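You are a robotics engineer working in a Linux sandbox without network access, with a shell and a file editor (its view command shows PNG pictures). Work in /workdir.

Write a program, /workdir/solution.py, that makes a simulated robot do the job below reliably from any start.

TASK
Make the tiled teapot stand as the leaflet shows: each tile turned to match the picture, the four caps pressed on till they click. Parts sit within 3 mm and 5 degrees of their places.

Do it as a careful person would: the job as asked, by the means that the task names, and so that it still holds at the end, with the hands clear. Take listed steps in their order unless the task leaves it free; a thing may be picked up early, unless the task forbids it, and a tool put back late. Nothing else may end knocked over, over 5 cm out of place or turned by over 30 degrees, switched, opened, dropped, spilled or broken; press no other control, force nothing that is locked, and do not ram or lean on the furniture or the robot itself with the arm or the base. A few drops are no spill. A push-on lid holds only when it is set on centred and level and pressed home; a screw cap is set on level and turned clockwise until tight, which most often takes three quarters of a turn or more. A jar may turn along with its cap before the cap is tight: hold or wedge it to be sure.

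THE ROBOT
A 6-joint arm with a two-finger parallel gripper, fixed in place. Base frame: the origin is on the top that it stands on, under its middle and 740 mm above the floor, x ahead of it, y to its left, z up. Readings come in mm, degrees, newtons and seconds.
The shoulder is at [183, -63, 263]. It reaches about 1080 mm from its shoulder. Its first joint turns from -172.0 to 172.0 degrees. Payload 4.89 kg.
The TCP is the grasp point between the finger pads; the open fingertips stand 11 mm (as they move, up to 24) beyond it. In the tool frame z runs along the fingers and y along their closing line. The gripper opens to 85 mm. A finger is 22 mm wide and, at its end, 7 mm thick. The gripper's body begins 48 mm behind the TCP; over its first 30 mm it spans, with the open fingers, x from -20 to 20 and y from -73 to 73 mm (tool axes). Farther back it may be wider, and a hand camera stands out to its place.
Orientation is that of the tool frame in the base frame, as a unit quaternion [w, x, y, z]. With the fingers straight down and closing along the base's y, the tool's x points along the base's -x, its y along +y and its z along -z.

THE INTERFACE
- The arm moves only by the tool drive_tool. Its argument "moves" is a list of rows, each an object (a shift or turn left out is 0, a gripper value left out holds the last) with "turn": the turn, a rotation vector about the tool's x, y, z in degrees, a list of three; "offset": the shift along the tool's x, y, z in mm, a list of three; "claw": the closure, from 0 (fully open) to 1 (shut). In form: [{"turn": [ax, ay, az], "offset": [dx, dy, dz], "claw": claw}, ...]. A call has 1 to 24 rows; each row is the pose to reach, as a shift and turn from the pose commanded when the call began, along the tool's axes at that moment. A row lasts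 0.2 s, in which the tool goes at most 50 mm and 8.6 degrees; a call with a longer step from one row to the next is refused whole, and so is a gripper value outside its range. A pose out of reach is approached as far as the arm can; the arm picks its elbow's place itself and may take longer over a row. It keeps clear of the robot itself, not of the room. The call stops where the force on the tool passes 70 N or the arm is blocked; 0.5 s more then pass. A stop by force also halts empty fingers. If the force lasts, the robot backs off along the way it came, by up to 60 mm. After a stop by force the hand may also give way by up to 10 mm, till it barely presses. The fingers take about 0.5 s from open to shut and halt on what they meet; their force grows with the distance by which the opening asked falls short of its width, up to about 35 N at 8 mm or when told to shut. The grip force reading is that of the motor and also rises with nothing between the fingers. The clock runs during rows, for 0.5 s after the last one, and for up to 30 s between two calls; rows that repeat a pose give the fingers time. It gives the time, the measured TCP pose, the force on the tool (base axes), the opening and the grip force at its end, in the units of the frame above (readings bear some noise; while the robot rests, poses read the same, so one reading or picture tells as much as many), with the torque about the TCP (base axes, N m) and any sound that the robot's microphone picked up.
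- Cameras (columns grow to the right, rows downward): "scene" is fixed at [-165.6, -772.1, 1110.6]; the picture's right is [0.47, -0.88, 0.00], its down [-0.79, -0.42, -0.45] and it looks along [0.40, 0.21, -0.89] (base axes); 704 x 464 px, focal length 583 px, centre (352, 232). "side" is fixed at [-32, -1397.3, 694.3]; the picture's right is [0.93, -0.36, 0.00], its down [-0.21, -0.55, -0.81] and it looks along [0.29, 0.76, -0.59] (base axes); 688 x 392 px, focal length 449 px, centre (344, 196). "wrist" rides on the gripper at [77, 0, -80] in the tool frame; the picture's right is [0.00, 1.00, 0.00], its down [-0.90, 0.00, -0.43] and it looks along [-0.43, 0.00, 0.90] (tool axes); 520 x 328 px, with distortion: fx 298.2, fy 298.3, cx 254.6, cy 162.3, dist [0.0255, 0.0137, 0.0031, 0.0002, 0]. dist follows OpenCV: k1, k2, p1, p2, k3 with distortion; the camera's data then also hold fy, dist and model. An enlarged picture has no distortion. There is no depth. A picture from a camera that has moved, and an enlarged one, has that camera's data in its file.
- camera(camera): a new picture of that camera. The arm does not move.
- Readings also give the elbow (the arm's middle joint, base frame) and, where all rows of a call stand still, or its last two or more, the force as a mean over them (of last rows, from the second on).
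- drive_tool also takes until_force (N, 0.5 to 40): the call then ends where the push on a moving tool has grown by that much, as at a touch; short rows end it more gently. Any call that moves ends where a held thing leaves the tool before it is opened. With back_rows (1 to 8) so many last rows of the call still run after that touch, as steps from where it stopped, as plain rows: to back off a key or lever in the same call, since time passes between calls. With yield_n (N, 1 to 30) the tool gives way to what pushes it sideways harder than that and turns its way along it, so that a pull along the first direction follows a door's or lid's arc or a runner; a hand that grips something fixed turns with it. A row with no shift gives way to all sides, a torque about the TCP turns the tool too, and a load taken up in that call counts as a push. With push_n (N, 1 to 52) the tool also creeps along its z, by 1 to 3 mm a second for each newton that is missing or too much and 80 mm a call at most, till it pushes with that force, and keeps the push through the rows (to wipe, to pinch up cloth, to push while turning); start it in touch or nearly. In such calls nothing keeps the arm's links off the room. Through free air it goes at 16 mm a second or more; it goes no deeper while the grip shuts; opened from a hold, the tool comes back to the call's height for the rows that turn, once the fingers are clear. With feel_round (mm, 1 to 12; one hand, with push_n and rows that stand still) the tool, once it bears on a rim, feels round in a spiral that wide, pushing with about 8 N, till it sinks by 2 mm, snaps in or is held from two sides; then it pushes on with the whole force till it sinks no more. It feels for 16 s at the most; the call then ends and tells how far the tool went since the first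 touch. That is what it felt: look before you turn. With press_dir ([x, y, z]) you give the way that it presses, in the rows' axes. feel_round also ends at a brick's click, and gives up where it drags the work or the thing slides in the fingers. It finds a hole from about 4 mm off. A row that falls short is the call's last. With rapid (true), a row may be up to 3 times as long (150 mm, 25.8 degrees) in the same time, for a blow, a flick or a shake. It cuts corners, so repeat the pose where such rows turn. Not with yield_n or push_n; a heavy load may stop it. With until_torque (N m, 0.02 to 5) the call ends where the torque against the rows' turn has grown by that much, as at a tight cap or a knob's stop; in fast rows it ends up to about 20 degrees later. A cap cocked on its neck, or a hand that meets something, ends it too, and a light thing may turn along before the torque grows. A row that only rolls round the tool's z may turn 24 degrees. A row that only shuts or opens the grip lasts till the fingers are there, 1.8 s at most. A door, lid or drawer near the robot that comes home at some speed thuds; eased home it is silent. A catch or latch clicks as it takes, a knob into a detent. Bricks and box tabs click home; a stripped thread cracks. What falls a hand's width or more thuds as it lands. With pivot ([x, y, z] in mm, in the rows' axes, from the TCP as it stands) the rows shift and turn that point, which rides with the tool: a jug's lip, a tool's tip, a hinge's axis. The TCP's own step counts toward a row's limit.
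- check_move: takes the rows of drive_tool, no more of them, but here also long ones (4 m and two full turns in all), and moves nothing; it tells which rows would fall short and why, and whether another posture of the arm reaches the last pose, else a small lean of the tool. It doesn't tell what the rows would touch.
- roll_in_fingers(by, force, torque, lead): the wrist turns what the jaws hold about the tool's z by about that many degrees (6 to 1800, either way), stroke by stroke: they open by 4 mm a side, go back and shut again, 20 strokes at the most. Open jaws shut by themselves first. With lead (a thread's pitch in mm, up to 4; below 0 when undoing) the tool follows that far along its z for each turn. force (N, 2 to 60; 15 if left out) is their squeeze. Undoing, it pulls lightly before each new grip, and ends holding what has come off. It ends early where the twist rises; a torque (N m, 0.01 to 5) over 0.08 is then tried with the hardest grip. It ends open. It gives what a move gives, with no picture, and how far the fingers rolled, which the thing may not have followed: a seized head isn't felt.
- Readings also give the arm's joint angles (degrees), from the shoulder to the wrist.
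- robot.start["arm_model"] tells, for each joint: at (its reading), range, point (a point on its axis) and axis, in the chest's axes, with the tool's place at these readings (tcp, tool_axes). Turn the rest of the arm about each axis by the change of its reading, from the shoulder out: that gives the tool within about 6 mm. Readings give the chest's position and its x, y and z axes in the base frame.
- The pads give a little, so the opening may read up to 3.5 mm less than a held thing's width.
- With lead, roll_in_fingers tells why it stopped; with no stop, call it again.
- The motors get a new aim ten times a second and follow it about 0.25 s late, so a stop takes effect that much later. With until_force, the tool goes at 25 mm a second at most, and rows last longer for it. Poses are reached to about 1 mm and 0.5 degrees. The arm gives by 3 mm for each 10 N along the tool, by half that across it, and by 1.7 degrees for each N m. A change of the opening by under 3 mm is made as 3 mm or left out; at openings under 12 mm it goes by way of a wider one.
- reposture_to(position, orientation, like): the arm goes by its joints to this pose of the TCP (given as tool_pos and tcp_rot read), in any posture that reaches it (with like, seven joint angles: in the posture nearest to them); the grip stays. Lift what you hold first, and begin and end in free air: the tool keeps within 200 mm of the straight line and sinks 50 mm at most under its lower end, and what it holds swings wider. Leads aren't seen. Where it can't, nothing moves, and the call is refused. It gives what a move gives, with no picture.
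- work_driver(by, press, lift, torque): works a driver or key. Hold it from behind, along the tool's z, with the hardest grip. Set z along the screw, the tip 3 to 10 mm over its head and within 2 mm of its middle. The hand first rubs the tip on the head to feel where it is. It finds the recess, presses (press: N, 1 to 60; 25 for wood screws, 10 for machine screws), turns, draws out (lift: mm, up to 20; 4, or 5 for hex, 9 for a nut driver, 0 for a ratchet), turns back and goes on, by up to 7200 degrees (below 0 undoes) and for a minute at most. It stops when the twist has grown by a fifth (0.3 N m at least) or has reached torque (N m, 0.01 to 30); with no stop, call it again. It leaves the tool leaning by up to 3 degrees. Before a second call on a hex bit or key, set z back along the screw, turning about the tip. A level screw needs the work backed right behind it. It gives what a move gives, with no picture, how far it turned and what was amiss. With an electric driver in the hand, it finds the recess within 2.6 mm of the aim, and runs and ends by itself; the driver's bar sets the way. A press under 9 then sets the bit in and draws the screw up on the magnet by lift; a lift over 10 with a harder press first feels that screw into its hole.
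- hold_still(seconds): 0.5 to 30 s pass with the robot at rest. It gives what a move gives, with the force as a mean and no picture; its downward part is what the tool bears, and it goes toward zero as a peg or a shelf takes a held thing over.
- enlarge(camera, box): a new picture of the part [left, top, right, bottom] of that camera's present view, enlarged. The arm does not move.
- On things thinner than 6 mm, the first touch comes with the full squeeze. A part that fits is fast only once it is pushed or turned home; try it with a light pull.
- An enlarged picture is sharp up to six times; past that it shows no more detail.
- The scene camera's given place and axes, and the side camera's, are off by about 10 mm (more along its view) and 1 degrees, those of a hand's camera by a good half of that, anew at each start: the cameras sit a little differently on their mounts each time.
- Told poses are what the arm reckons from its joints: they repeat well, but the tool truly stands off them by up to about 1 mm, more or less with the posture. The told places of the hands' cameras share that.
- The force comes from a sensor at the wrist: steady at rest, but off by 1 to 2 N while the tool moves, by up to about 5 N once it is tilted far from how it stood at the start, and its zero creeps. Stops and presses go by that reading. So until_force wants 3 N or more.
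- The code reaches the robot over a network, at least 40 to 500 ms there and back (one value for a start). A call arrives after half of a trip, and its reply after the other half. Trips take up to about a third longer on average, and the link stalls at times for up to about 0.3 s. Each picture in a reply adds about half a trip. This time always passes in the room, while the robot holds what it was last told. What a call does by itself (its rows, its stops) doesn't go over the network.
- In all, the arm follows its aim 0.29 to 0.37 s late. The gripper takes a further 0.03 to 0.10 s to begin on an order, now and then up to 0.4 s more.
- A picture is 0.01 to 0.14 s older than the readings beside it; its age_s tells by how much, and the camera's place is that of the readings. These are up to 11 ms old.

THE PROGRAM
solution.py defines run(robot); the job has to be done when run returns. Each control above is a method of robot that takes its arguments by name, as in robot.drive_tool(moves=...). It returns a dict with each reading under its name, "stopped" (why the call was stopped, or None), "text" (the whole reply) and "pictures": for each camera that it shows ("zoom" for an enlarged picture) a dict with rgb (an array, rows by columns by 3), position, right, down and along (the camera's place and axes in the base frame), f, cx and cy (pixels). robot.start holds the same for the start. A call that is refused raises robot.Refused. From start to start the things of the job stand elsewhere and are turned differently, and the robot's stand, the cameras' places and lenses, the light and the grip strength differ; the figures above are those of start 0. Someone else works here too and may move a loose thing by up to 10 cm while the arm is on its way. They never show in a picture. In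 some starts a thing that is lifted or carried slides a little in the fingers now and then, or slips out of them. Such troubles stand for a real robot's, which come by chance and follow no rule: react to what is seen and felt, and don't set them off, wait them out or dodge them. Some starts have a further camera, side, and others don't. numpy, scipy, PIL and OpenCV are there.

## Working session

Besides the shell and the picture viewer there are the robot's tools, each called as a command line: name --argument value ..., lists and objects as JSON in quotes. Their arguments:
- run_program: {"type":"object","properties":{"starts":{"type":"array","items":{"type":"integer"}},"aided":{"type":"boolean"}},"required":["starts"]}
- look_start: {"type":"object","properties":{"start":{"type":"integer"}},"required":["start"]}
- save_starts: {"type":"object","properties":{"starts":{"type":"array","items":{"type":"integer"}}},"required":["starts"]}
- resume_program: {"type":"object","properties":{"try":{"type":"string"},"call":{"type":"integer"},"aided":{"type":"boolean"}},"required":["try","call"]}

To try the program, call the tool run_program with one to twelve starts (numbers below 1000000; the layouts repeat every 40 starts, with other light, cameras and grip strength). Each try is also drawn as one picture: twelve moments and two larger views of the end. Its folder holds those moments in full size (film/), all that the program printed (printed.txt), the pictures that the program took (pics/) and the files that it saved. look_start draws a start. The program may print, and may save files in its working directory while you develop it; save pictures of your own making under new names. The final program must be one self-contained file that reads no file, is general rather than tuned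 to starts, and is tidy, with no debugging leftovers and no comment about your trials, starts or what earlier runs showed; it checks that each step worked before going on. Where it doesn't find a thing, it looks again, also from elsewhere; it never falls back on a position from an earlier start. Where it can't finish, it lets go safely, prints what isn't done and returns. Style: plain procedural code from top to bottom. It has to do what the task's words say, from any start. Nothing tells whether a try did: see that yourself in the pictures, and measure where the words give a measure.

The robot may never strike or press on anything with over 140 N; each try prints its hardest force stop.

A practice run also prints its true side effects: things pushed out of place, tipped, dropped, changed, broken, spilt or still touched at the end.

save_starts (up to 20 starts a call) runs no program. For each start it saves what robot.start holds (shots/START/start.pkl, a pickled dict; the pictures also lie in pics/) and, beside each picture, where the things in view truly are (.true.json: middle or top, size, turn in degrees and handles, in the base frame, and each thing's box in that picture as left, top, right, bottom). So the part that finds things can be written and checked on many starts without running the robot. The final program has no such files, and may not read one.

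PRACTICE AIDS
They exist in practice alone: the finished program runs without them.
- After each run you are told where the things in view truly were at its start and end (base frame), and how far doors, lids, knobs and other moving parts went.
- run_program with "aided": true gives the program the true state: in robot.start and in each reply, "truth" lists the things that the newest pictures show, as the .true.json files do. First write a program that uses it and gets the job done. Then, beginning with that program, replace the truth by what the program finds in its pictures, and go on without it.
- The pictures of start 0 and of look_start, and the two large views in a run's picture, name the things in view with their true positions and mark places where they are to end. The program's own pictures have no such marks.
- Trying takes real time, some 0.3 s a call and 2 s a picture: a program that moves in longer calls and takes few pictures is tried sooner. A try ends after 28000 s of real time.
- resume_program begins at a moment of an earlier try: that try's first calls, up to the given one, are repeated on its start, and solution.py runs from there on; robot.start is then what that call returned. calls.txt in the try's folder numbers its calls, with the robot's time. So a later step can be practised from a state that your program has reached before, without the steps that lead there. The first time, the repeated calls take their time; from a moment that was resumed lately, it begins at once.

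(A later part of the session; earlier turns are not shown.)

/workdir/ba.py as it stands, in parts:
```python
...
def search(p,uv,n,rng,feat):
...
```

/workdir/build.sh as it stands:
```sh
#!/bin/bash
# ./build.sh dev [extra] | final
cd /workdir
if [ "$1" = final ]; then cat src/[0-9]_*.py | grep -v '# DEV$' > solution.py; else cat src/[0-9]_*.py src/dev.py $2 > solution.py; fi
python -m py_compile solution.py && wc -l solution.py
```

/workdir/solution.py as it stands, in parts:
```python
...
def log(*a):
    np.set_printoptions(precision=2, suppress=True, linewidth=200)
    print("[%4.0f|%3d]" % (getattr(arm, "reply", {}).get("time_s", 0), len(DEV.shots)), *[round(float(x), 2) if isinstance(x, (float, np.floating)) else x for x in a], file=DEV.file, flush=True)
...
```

View /workdir/tmp/a.png

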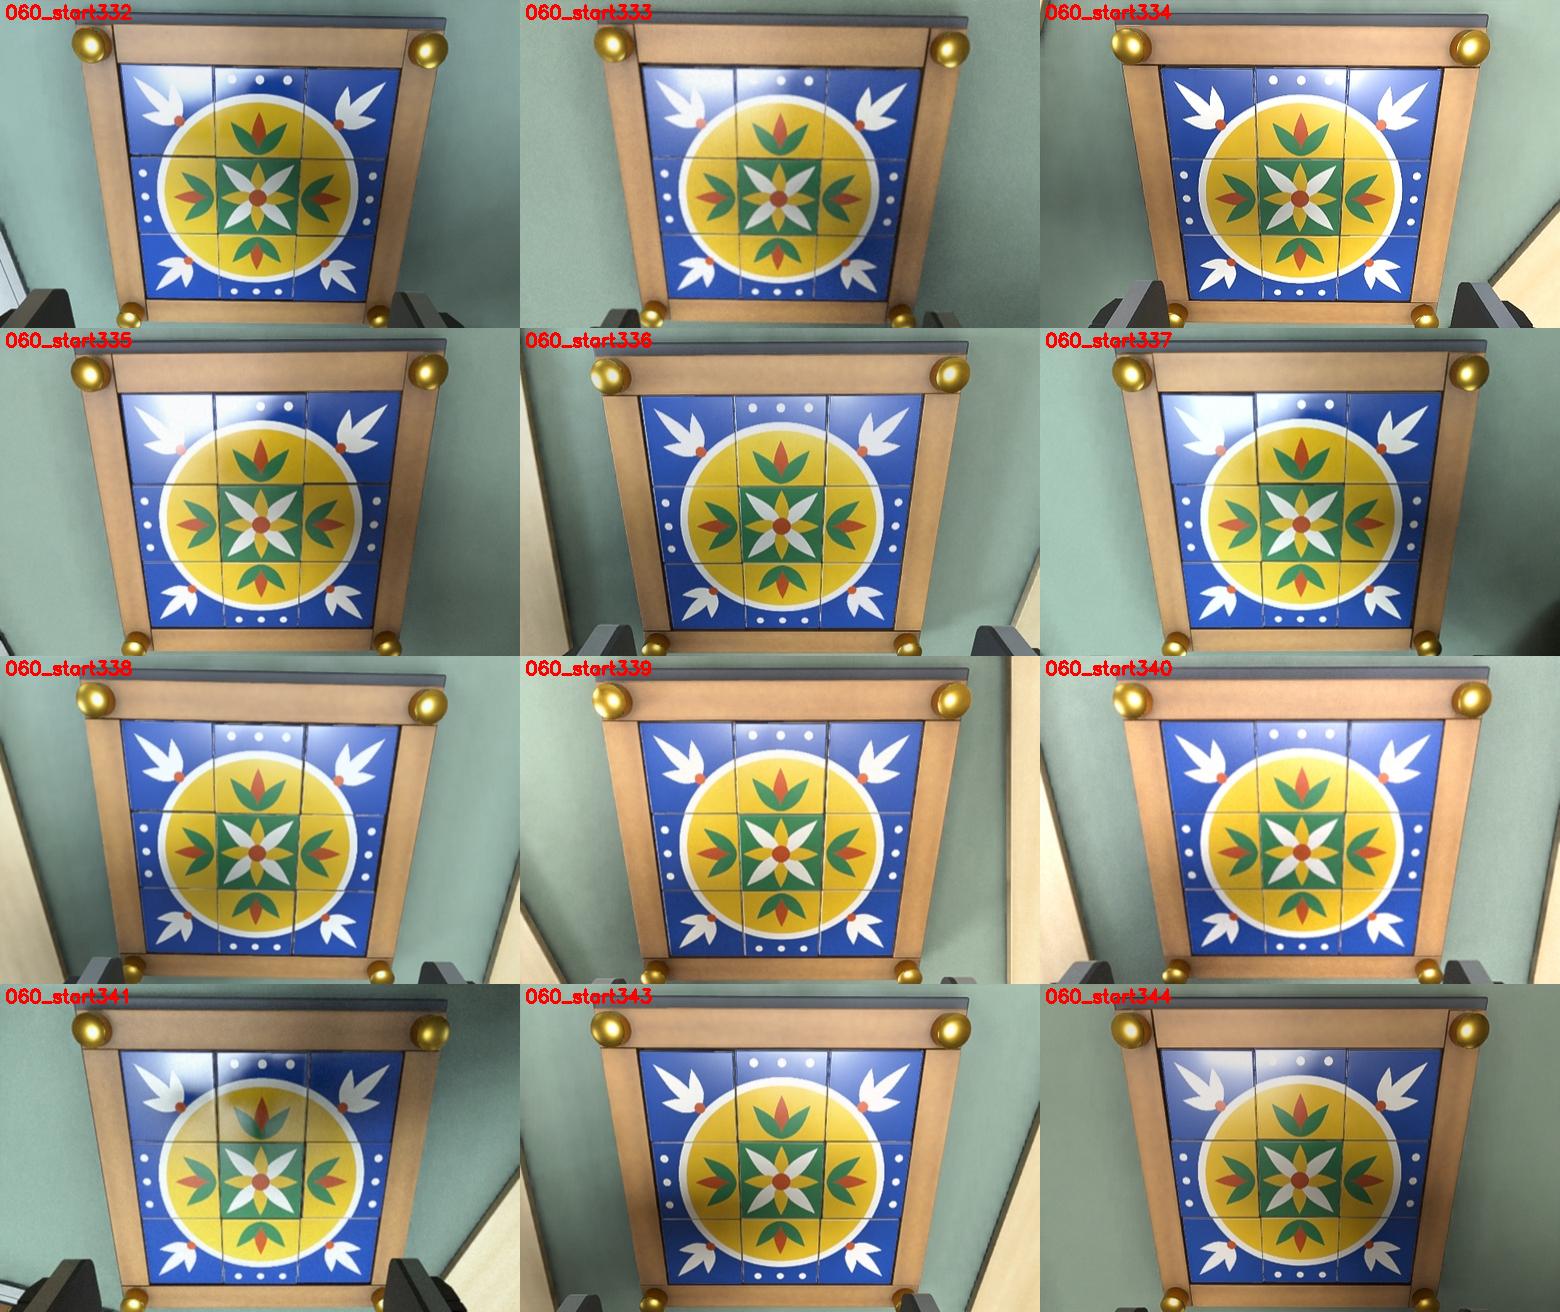

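```bash
cd /workdir; python - <<'E'
import re,glob,numpy as np
for f in sorted(glob.glob('runs/060_*/log.txt')):
    L=open(f).read().split('\n')
    P=[l for l in L if 'placed' in l and 'tile' in l][-9:]
    o=[[np.array(x.split(),float) for x in re.findall(r'\[([-\d. e]+)\]',l)] for l in P]
    print(f[5:17],'max off %.2f'%max(np.linalg.norm(a[0]) for a in o),'max turn %.2f'%max(np.linalg.norm(a[1]) for a in o),'clicks',sum(bool(re.search('heard:.*(snap|click)',l)) for l in L),'thuds',sum('thud' in l for l in L),'presses',[l.split()[l.split().index('pressed')+1] for l in L if ' pressed ' in l and '!!' not in l])
E
./build.sh final; cp solution.py tmp/final_060.py; python lint.py | cut -c1-400; awk 'length>120' solution.py
```

```text
060_start332 max off 1.21 max turn 1.19 clicks 4 thuds 0 presses ['30', '30', '30', '30']
060_start333 max off 1.41 max turn 0.64 clicks 4 thuds 0 presses ['30', '30', '30', '30']
060_start334 max off 1.09 max turn 1.03 clicks 4 thuds 0 presses ['30', '30', '30', '30']
060_start335 max off 1.01 max turn 0.59 clicks 4 thuds 0 presses ['30', '30', '30', '30']
060_start336 max off 1.28 max turn 0.41 clicks 4 thuds 0 presses ['30', '30', '30', '30']
060_start337 max off 1.20 max turn 1.08 clicks 4 thuds 0 presses ['30', '30', '30', '30']
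060_start338 max off 1.58 max turn 1.18 clicks 4 thuds 0 presses ['30', '30', '30', '30']
060_start339 max off 0.75 max turn 1.14 clicks 4 thuds 0 presses ['30', '30', '30', '30']
060_start340 max off 1.08 max turn 0.82 clicks 4 thuds 0 presses ['30', '30', '30', '30']
060_start341 max off 1.47 max turn 0.45 clicks 4 thuds 0 presses ['30', '30', '30', '30']
060_start343 max off 1.55 max turn 0.98 clicks 4 thuds 0 presses ['30', '30', '30', '30']
060_start344 max off 1.59 max turn 0.61 clicks 4 thuds 0 presses ['30', '30', '30', '30']
1919 solution.py
[]
['arm.adrift', 'arm.aim', 'arm.angles', 'arm.camera_fix', 'arm.camera_mount', 'arm.chest', 'arm.clicks', 'arm.held', 'arm.hub', 'arm.lens', 'arm.model', 'arm.pictures', 'arm.reply', 'arm.robot', 'arm.side', 'arm.tool', 'arm.width', 'room.bad_grips', 'room.base', 'room.hints', 'room.known', 'room.leaflet', 'room.middle', 'room.places', 'room.plan', 'room.surveys', 'room.turned_up', 'room.used_spots
["# Weights on log(red, green, blue) by which a material's edge makes a step of at least 1."]
```

```bash
cd /workdir; cat src/2_shapes.py src/4_spot.py | grep -v '# DEV$'; sed -n '1,/^def measure(/p' src/3_vision.py | grep -v '# DEV$'
```

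```text
# ---------------------------------------------------------------- what the things look like
# A part's frame has its origin in the part's middle and z up as it sits in the stand.
# A rail lies along x, its full-length half down. A tile's outer side is towards +x, +y.

GREEN, YELLOW, WHITE = (45, 115, 65), (215, 175, 40), (215, 215, 215)
RED, BLUE = (180, 70, 40), (35, 65, 150)
# Weights on log(red, green, blue) by which a material's edge makes a step of at least 1.
SLATE, BRASS, WOOD = (5, -14, 5), (3.3, 2.2, -5.5), (15, -9, -6)
PAPER, CLAY, DARK = (7, -19, 14), (3, -3, 9), (-2, -2, -2)
TILE_HALF, TILE_THICK = 23.72, 13.0
TILE_RIM = TILE_HALF * np.array([(1, 1), (-1, 1), (-1, -1), (1, -1)])
CAP_HALF = 6.0
TILES = ("flower tile", "border tile", "corner tile")
PARTS = TILES + ("rail", "cap")


def disc(x, y, radius):
    """The outline of a circle."""
    angle = np.radians(np.arange(0, 360, 5))
    return np.c_[x + radius * np.cos(angle), y + radius * np.sin(angle)]


def petal(root, tip, half_width):
    """The outline of a painted petal or leaf."""
    t = np.linspace(0, 1, 25)
    way = np.subtract(tip, root)
    bulge = np.outer(half_width * np.abs(np.sin(np.pi * t ** 0.8)) ** 0.95, unit(way)[::-1] * (1, -1))
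    spine = root + np.outer(t, way)
    return np.r_[spine + bulge, (spine - bulge)[-2:0:-1]]


def lifted(outline, z):
    return np.c_[outline, np.full(len(outline), z)]


def tile_pattern(kind):
    """The painted shapes of a tile as (colour, outline), the undermost first."""
    if kind == "flower tile":
        rays = disc(0, 0, 1)[::9]
        return ([(GREEN, TILE_RIM)] + [(YELLOW, petal(0.55 * ray, 21.67 * ray, 3.97)) for ray in rays[::2]]
                + [(WHITE, petal(0.2 * ray, 28.67 * ray, 4.11)) for ray in rays[1::2]]
                + [(RED, disc(0, 0, 5.32))])
    if kind == "border tile":
        return ([(BLUE, TILE_RIM), (WHITE, disc(-47.9, 0, 58.65)), (YELLOW, disc(-47.9, 0, 54.3)),
                 (RED, petal((-20.6, 0), (1.38, 0), 3.87))]
                + [(GREEN, petal((-22.5, 0), (-4.2, y), 4.07)) for y in (-15.44, 15.44)]
                + [(WHITE, disc(17.81, y, 2.2)) for y in (-14.47, 0, 14.47)])
    return ([(BLUE, TILE_RIM), (WHITE, disc(-48.3, -48.3, 59.2)), (YELLOW, disc(-48.3, -48.3, 54.84))]
            + [(WHITE, petal((-4.7, -4.7), tip, 3.64)) for tip in ((17.6, 17.6), (15.17, -2), (-2, 15.17))]
            + [(RED, disc(-4.8, -4.8, 2.92))])


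@lru_cache(None)
def tile_face(kind):
    """A tile's face in the middle of a white picture 64 mm wide, at 10 pixels to the mm."""
    face = np.full((640, 640, 3), WHITE, np.uint8)
    for colour, outline in tile_pattern(kind):
        cv2.fillPoly(face, [np.round(outline * 10 + 319.5).astype(np.int32)], colour)
    beside = np.abs(np.arange(640) - 319.5) > 10 * TILE_HALF
    face[beside] = face[:, beside] = WHITE
    return face.astype(np.float32)


def rounded_box(low, high, radius):
    """Points that span a box with rounded edges."""
    ways = unit(np.array(list(product((-1, 0, 1), repeat=3)), float))
    return (box_corners(np.add(low, radius), np.subtract(high, radius))[:, None] + radius * ways).reshape(-1, 3)


@lru_cache(None)
def bodies(kind):
    """The convex pieces that a thing is made of, as (points, material)."""
    if kind == "leaflet":
        return [(apply(pose(ry=LEAFLET_LEAN), box_corners((0, -210, 0), (0, 210, 300))), PAPER)]
    if kind == "base":
        return [(rounded_box((-97, -97, 0), (97, 97, BASE_TOP), 0.8), SLATE)]
    if kind == "rail":
        return [(rounded_box((-91, -9, -7), (91, 9, 0), 0.6), WOOD),
                (rounded_box((-72.6, -9, -7), (72.6, 9, 7), 0.6), WOOD)]
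    if kind == "cap":
        profile = ((7.6, -CAP_HALF), (7.95, -5.6), (7.95, 4.5), (7.5, 4.9), (4, 5.6), (0, CAP_HALF))
        return [(np.vstack([lifted(disc(0, 0, radius), z) for radius, z in profile]), BRASS)]
    half = np.array([TILE_HALF, TILE_HALF, TILE_THICK / 2])
    return [(box_corners(-half, half), None if kind in TILES else CLAY)]


@lru_cache(None)
def half_size(kind):
    return np.abs(shell(kind, np.eye(4))).max(0)


def shell(kind, T):
    """Points that span a thing at T."""
    return apply(T, np.vstack([points for points, _ in bodies(kind)]))


def shifted(kind, A, B):
    """How far any point of a thing goes, at most, from one pose to another."""
    return length(shell(kind, A) - shell(kind, B)).max()


def walk_round(ring, spacing):
    """Evenly spaced points on a closed line, and the line's direction at each."""
    sides = np.roll(ring, -1, axis=0) - ring
    ends = np.cumsum(length(sides))
    walked = np.arange(spacing / 2, ends[-1], spacing)
    k = np.searchsorted(ends, walked)
    return ring[k] + sides[k] - unit(sides[k]) * (ends[k] - walked)[:, None], unit(sides[k])


@lru_cache(None)
def markings(kind):
    """Paint edges and hole rims on a part's flat faces: rows of point, direction, colour step."""
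    rows = [np.zeros((0, 9))]
    for x, z in product((-PIN_AT, PIN_AT), (0, -7)) if kind == "rail" else ():
        points, ways = walk_round(lifted(disc(x, 0, 3.6), z)[::1 if z == 0 else -1], 0.7)
        rows.append(np.c_[points, ways, np.tile(DARK, (len(points), 1))])
    if kind == "face-down tile":
        points, ways = walk_round(lifted(TILE_RIM, TILE_THICK / 2), 1.5)
        rows.append(np.c_[points, ways, np.tile(CLAY, (len(points), 1))])
    for _, outline in tile_pattern(kind)[1:] if kind in TILES else ():
        points, ways = walk_round(lifted(outline, TILE_THICK / 2), 1.5)
        inward = ways[:, 1::-1] * (-1, 1)
        probes = np.array([points[:, :2] + inward * step for step in (0.9, 0.25, -0.25, -0.9)])
        column, row = np.clip(probes * 10 + 320, 0, 639).astype(int).transpose(2, 0, 1)
        deep, inside, outside, far = np.log(tile_face(kind)[row, column])
        plain = (length(deep - inside) + length(far - outside) == 0) & (length(inside - outside) > 0)
        rows.append(np.c_[points, ways, 14 * unit(inside - outside)][plain])
    return np.vstack(rows)


def finger_bodies(width):
    """Boxes round the fingers and their links, in the tool frame."""
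    side, tip = width / 2, tip_reach(width)
    pad = np.r_[box_corners((-12, side - 0.5, tip - 40), (12, side + 9, tip + 0.7)),
                box_corners((-13, side, tip - 40), (13, side + 17, tip - 30))]
    link = box_corners((-20, side - 3, -55), (20, side + 35, tip - 36))
    return [points * (1, sign, 1) for points in (pad, link) for sign in (-1, 1)]


# ---------------------------------------------------------------- spotting things

CELL = 2.0                 # the size of a pixel in a plan view


def plan_view(views, middle, radius, z):
    """The views laid onto the level plane at height z, as if seen from straight above."""
    steps = np.arange(-radius, radius + 1, CELL)
    places = np.dstack(np.meshgrid(middle[0] + steps, middle[1] + steps, z))
    rgb, weight = 0, 0
    for view in views:
        pixels = project(view, places)[0]
        steepness = unit(camera_of(view)[:3, 3] - places)[..., 2]
        share = sample(view.clear, pixels) * (steepness > 0.62) * steepness ** 12
        shrink = CELL * view.focal / (camera_of(view)[2, 3] - z)
        rgb = rgb + share[..., None] * sample(cv2.GaussianBlur(view.rgb, (0, 0), 0.35 * shrink), pixels)
        weight = weight + share
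    rgb = (rgb / (weight[..., None] + 1e-9)).astype(np.float32)
    shades = np.where(weight[..., None] > 0, np.log(rgb + 10), np.nan).astype(np.float32)
    return SimpleNamespace(places=places, rgb=rgb, shades=shades, known=weight > 0)


def outline_probes(kind):
    """Pairs of points just inside and outside a thing's outline."""
    if kind == "leaflet":
        return [((12, y), (-12, y)) for y in np.linspace(-200, 200, 21)]
    if kind == "cap":
        return [(3 * ray, 16 * ray) for ray in disc(0, 0, 1)[::6]]
    if kind == "rail":
        side = [((x, 3), (x, 17)) for x in np.linspace(-80, 80, 9)] + [((84, y), (99, y)) for y in (-3, 3)]
        return np.r_[side, np.negative(side)]
    inside, outside = (90, 106) if kind == "base" else (19, 33)
    side = [((inside, y), (outside, y)) for y in np.linspace(-0.89, 0.89, 6) * inside]
    return np.r_[side, np.flip(side, 2), np.negative(side), -np.flip(side, 2)]


def outline_scores(kind, plan):
    """For each heading, how well a thing's outline fits at each place of a plan view."""
    probes = outline_probes(kind)
    layer = cv2.GaussianBlur(plan.shades @ np.float32(bodies(kind)[0][1]), (3, 3), 1) / 2
    size, rim = len(layer), 110
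    layer = np.pad(layer, rim, constant_values=np.nan)
    for yaw in range(0, {"leaflet": 360, "rail": 180, "cap": 1}.get(kind, 90), 3):
        cells = np.round(probes @ pose(rz=yaw)[:2, :2].T / CELL).astype(int) + rim
        score = np.zeros((size, size), np.float32)
        for (x0, y0), (x1, y1) in cells:
            step = layer[y0:y0 + size, x0:x0 + size] - layer[y1:y1 + size, x1:x1 + size]
            score += cv2.patchNaNs(step, 0).clip(-1, 1)
        if kind == "leaflet":       # it faces the base
            behind, beside = np.moveaxis((plan.places - room.middle)[..., :2] @ pose(rz=yaw)[:2, :2], 2, 0)
            score *= (behind > 90) & (np.abs(beside) < 260)
        yield yaw, score / len(cells)


def pattern_scores(kind, plan):
    """For each heading, how well a tile's pattern matches at each place of a plan view."""
    cells = CELL * np.dstack(np.meshgrid(np.arange(-12, 13), np.arange(-12, 13)))
    inside = (length(cells) < 24.5).astype(np.float32)
    emphasis = np.eye(3, dtype=np.float32) - 0.17
    picture = plan.rgb @ emphasis
    spread = cv2.filter2D(picture ** 2, -1, inside) - cv2.filter2D(picture, -1, inside) ** 2 / inside.sum()
    spread = np.sqrt(spread.sum(2) + 12 ** 2 * inside.sum())
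    whole = cv2.filter2D(plan.known.astype(np.float32), -1, inside) > 0.95 * inside.sum()
    face = cv2.GaussianBlur(tile_face(kind), (0, 0), 13) @ emphasis
    for yaw in range(0, 90 if kind == "flower tile" else 360, 9):
        pattern = sample(face, cells @ pose(rz=yaw)[:2, :2] * 10 + 319.5)
        pattern = (pattern - pattern[inside > 0].mean(0)) * inside[..., None]
        match = cv2.matchTemplate(picture, pattern / np.linalg.norm(pattern), cv2.TM_CCORR)
        yield yaw, np.pad(match, 12) * whole / spread
    # A tile that mirrors a lamp shows as a white patch, and may be of any kind.
    white = np.float32(plan.rgb.min(2) > 0.85 * plan.rgb.max(2).clip(220))
    yield 0, np.minimum(1.3 * (cv2.filter2D(white, -1, inside) / inside.sum() - cv2.blur(white, (49, 49))), 0.8)


def covers(kind, T, places, margin):
    """Whether places lie within a margin of a thing at T, seen from above."""
    return (np.abs(apply(inv(pose(*T[:3, 3], rz=heading(T))), places)) < half_size(kind) + margin)[..., :2].all(-1)


def spot(kind, plan, least=0.55):
    """Rough poses of the things of a kind in a plan view, as (score, pose), the best first."""
    best, yaws = np.zeros((2, *plan.known.shape), np.float32)
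    for yaw, score in (pattern_scores if kind in TILES else outline_scores)(kind, plan):
        score = cv2.GaussianBlur(score, (0, 0), 0.5 if kind in TILES else 1.2)
        yaws[score > best] = yaw
        best = np.maximum(best, score)
    found = []
    while best.max() > least and len(found) < 12:
        cell = np.unravel_index(best.argmax(), best.shape)
        T = pose(*plan.places[cell], rz=yaws[cell])
        found.append((best[cell], T))
        best[covers(kind, T, plan.places, 8)] = 0
    return found


# ---------------------------------------------------------------- pictures

def as_view(picture):
    """A picture of the hand camera with its lens, its told pose and the hand's state."""
    axes = np.transpose([picture["right"], picture["down"], picture["along"]])
    view = SimpleNamespace(rgb=np.asarray(picture["rgb"], np.float32), focal=picture["f"],
                           centre=np.array([picture["cx"], picture["cy"]]) - 0.5,
                           told=pose(*picture["position"], *Rotation.from_matrix(axes).as_rotvec(degrees=True)))
    view.size = np.array(view.rgb.shape[1::-1])
    view.light = (view.rgb + 6) ** 2.2
    view.clear = np.pad(np.ones(view.size[::-1] - 4, np.uint8), 2)
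    for points in finger_bodies(arm.width):
        hide(view, apply(arm.tool, points))
    return view


def camera_of(view):
    return view.told @ arm.camera_fix


def project(view, points, camera=None):
    """The pixels at which points are seen, and the pixels to the mm there."""
    local = apply(inv(camera_of(view) if camera is None else camera), points)
    scale = view.focal / np.maximum(local[..., 2], 5)
    return local[..., :2] * scale[..., None] + view.centre, scale


def hide(view, points):
    """Leaves what lies behind a convex body out of all that is measured in a view."""
    cv2.fillConvexPoly(view.clear, cv2.convexHull(project(view, points)[0].round().astype(np.int32)), 0)


def sample(image, pixels):
    return cv2.remap(image, pixels.astype(np.float32), None, cv2.INTER_LINEAR, borderMode=cv2.BORDER_REPLICATE)


def take_view(points=None, margin=6.0, of_held=False):
    """A new picture from the hand camera, enlarged round the points if any are given."""
    lens = SimpleNamespace(**{**vars(arm.lens), "told": arm.tool @ arm.camera_mount})
    low, size = np.zeros(2), lens.size
    if points is not None:
        pixels, scale = project(lens, points)
        low = np.clip(pixels.min(0) - margin * scale.max(), 0, lens.size)
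        high = np.clip(pixels.max(0) + margin * scale.max(), 0, lens.size)
        size = lens.size * max(1 / 6, *((high - low) / lens.size))
        low = np.clip((low + high - size) / 2, 0, lens.size - size)
    reply = arm.robot.enlarge(camera="wrist", box=[int(round(edge)) for edge in (*low, *(low + size))])
    view = as_view(reply["pictures"]["zoom"])
    arm.pictures += 1       # the camera's told place on the hand is averaged over all pictures
    arm.camera_mount = arm.camera_mount @ pose(*numbers(inv(lens.told) @ view.told) / arm.pictures)
    arm.tool = view.told @ inv(arm.camera_mount)
    if arm.held and not of_held:
        half = half_size(arm.held.kind) + 2
        hide(view, apply(arm.tool @ arm.held.grip, box_corners(-half, half)))
    return view


# ---------------------------------------------------------------- measuring a pose by edges

def visible_edges(kind, T, view):
    """The edges that a view should show of a thing at T, in rows like those of markings."""
    eye = apply(inv(T), camera_of(view)[:3, 3])
    marks = markings(kind)
    rows = [marks[unit(eye - marks[:, :3])[:, 2] * np.where(marks[:, 2] < 0, -1, 1) > 0.3]]
    pieces = [(points[cv2.convexHull(project(view, apply(T, points))[0].astype(np.float32),
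                                     clockwise=True, returnPoints=False).ravel()], material)
              for points, material in bodies(kind) if material is not None]
    for ring, material in pieces:
        points, ways = walk_round(ring, max(np.sqrt(length(np.ptp(ring, axis=0))) / 5, 2.5 * length(eye) / view.focal))
        outer = np.ones(len(points), bool)
        for other, other_material in pieces:
            if other_material is material and other is not ring:
                border = project(view, apply(T, other))[0].astype(np.float32)
                outer &= [cv2.pointPolygonTest(border, pixel, True) < 0.5
                          for pixel in project(view, apply(T, points))[0]]
        rows.append(np.c_[points, ways, np.tile(material, (len(points), 1))][outer])
    return np.vstack(rows)


def find_edges(edges, T, view, reach):
    """Seeks these edges of a thing at T in a view, up to reach mm to either side."""
    points, ways, colours = np.split(edges, 3, axis=1)
    pixels, scale = project(view, apply(T, points))
    along = unit(project(view, apply(T, points + 0.1 * ways))[0] - pixels)
    outward = along[:, ::-1] * (-1, 1)
    step = max(0.5, reach * np.median(scale) / 14)
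    offsets = step * np.arange(-20, 21)
    track = pixels[:, None] + offsets[:, None] * outward[:, None]
    soft = cv2.GaussianBlur(view.light, (0, 0), min(step + 0.3, 6))
    light = sum(sample(soft, track + 2 * k * step * along[:, None]) for k in range(-2, 3))

    shade = (np.log(light) * colours[:, None]).sum(2) / 2.2
    drop = -gaussian_filter1d(shade, 1.5, axis=1, order=1)
    clear = cv2.erode(sample(view.clear, track), np.ones((1, 9), np.uint8)) > 0
    peak = clear & (drop >= np.roll(drop, 1, axis=1)) & (drop >= np.roll(drop, -1, axis=1))
    nearness = np.exp(-(offsets / max(1.5, reach * np.median(scale))) ** 2)
    best = (np.sqrt(np.maximum(drop, 0)) * peak * nearness)[:, 6:-6].argmax(1) + 6
    around = np.arange(len(best))[:, None], best[:, None] + np.arange(-6, 7)

    window = light[around]
    slope = np.maximum((np.diff(window, axis=1) * (window[:, -1:] - window[:, :1])).sum(2), 0).astype(float) ** 2
    shift = offsets[best] + step * slope @ np.arange(-5.5, 6) / (slope.sum(1) + 1e-9)
    seen = clear[:, 20]
    found = seen & peak[around][:, 6] & (shade[around][:, 0] - shade[around][:, -1] > 1)
    return SimpleNamespace(view=view, points=points[found], outward=outward[found], scale=scale[found],
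                           pixels=(pixels + shift[:, None] * outward)[found], seen=seen.sum(), total=len(seen))


def edge_misses(edge_sets, T, change):
    """How far (mm) found edges lie off a thing at T, with T and the camera changed a little."""
    return np.concatenate([
        ((project(e.view, apply(T @ pose(*change[:6]), e.points), camera_of(e.view) @ pose(*change[6:]))[0]
          - e.pixels) * e.outward).sum(1) / e.scale for e in edge_sets])


def without_glare(view):
    """The view with white patches, where a cap mirrors a lamp, painted like brass."""
    white = np.uint8(cv2.GaussianBlur(view.rgb.min(2), (0, 0), 1) > 232)
    glare = cv2.connectedComponents(np.pad(white, 1, constant_values=1))[1][1:-1, 1:-1, None] > 1
    return SimpleNamespace(**{**vars(view), "light": view.light * np.where(glare, np.float32((1, 1, 0.2)), 1)})


def without_yellow(view):
    """The view with the yellow middle of the stand's picture, against which wood does not show, painted grey."""
    middle = SimpleNamespace(**{**vars(view), "clear": np.ones_like(view.clear)})
    hide(middle, apply(room.base, lifted(disc(0, 0, 60), BASE_TOP + TILE_THICK)))
    yellow = (middle.clear == 0) & (cv2.GaussianBlur(np.log(view.rgb + 10), (0, 0), 0.7) @ (-2, 3, -1) > 0.25)
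    rgb = np.where(yellow[..., None], view.rgb[..., 1:2], view.rgb)
    return SimpleNamespace(**{**vars(view), "rgb": rgb, "light": (rgb + 6) ** 2.2})


def measure(kind, T, views, reach, slack, camera_slack=(0,) * 6, fine=0.6):
```

```bash
cd /workdir; cp -r src tmp/src_060; ./build.sh dev
```

```text
2017 solution.py
```

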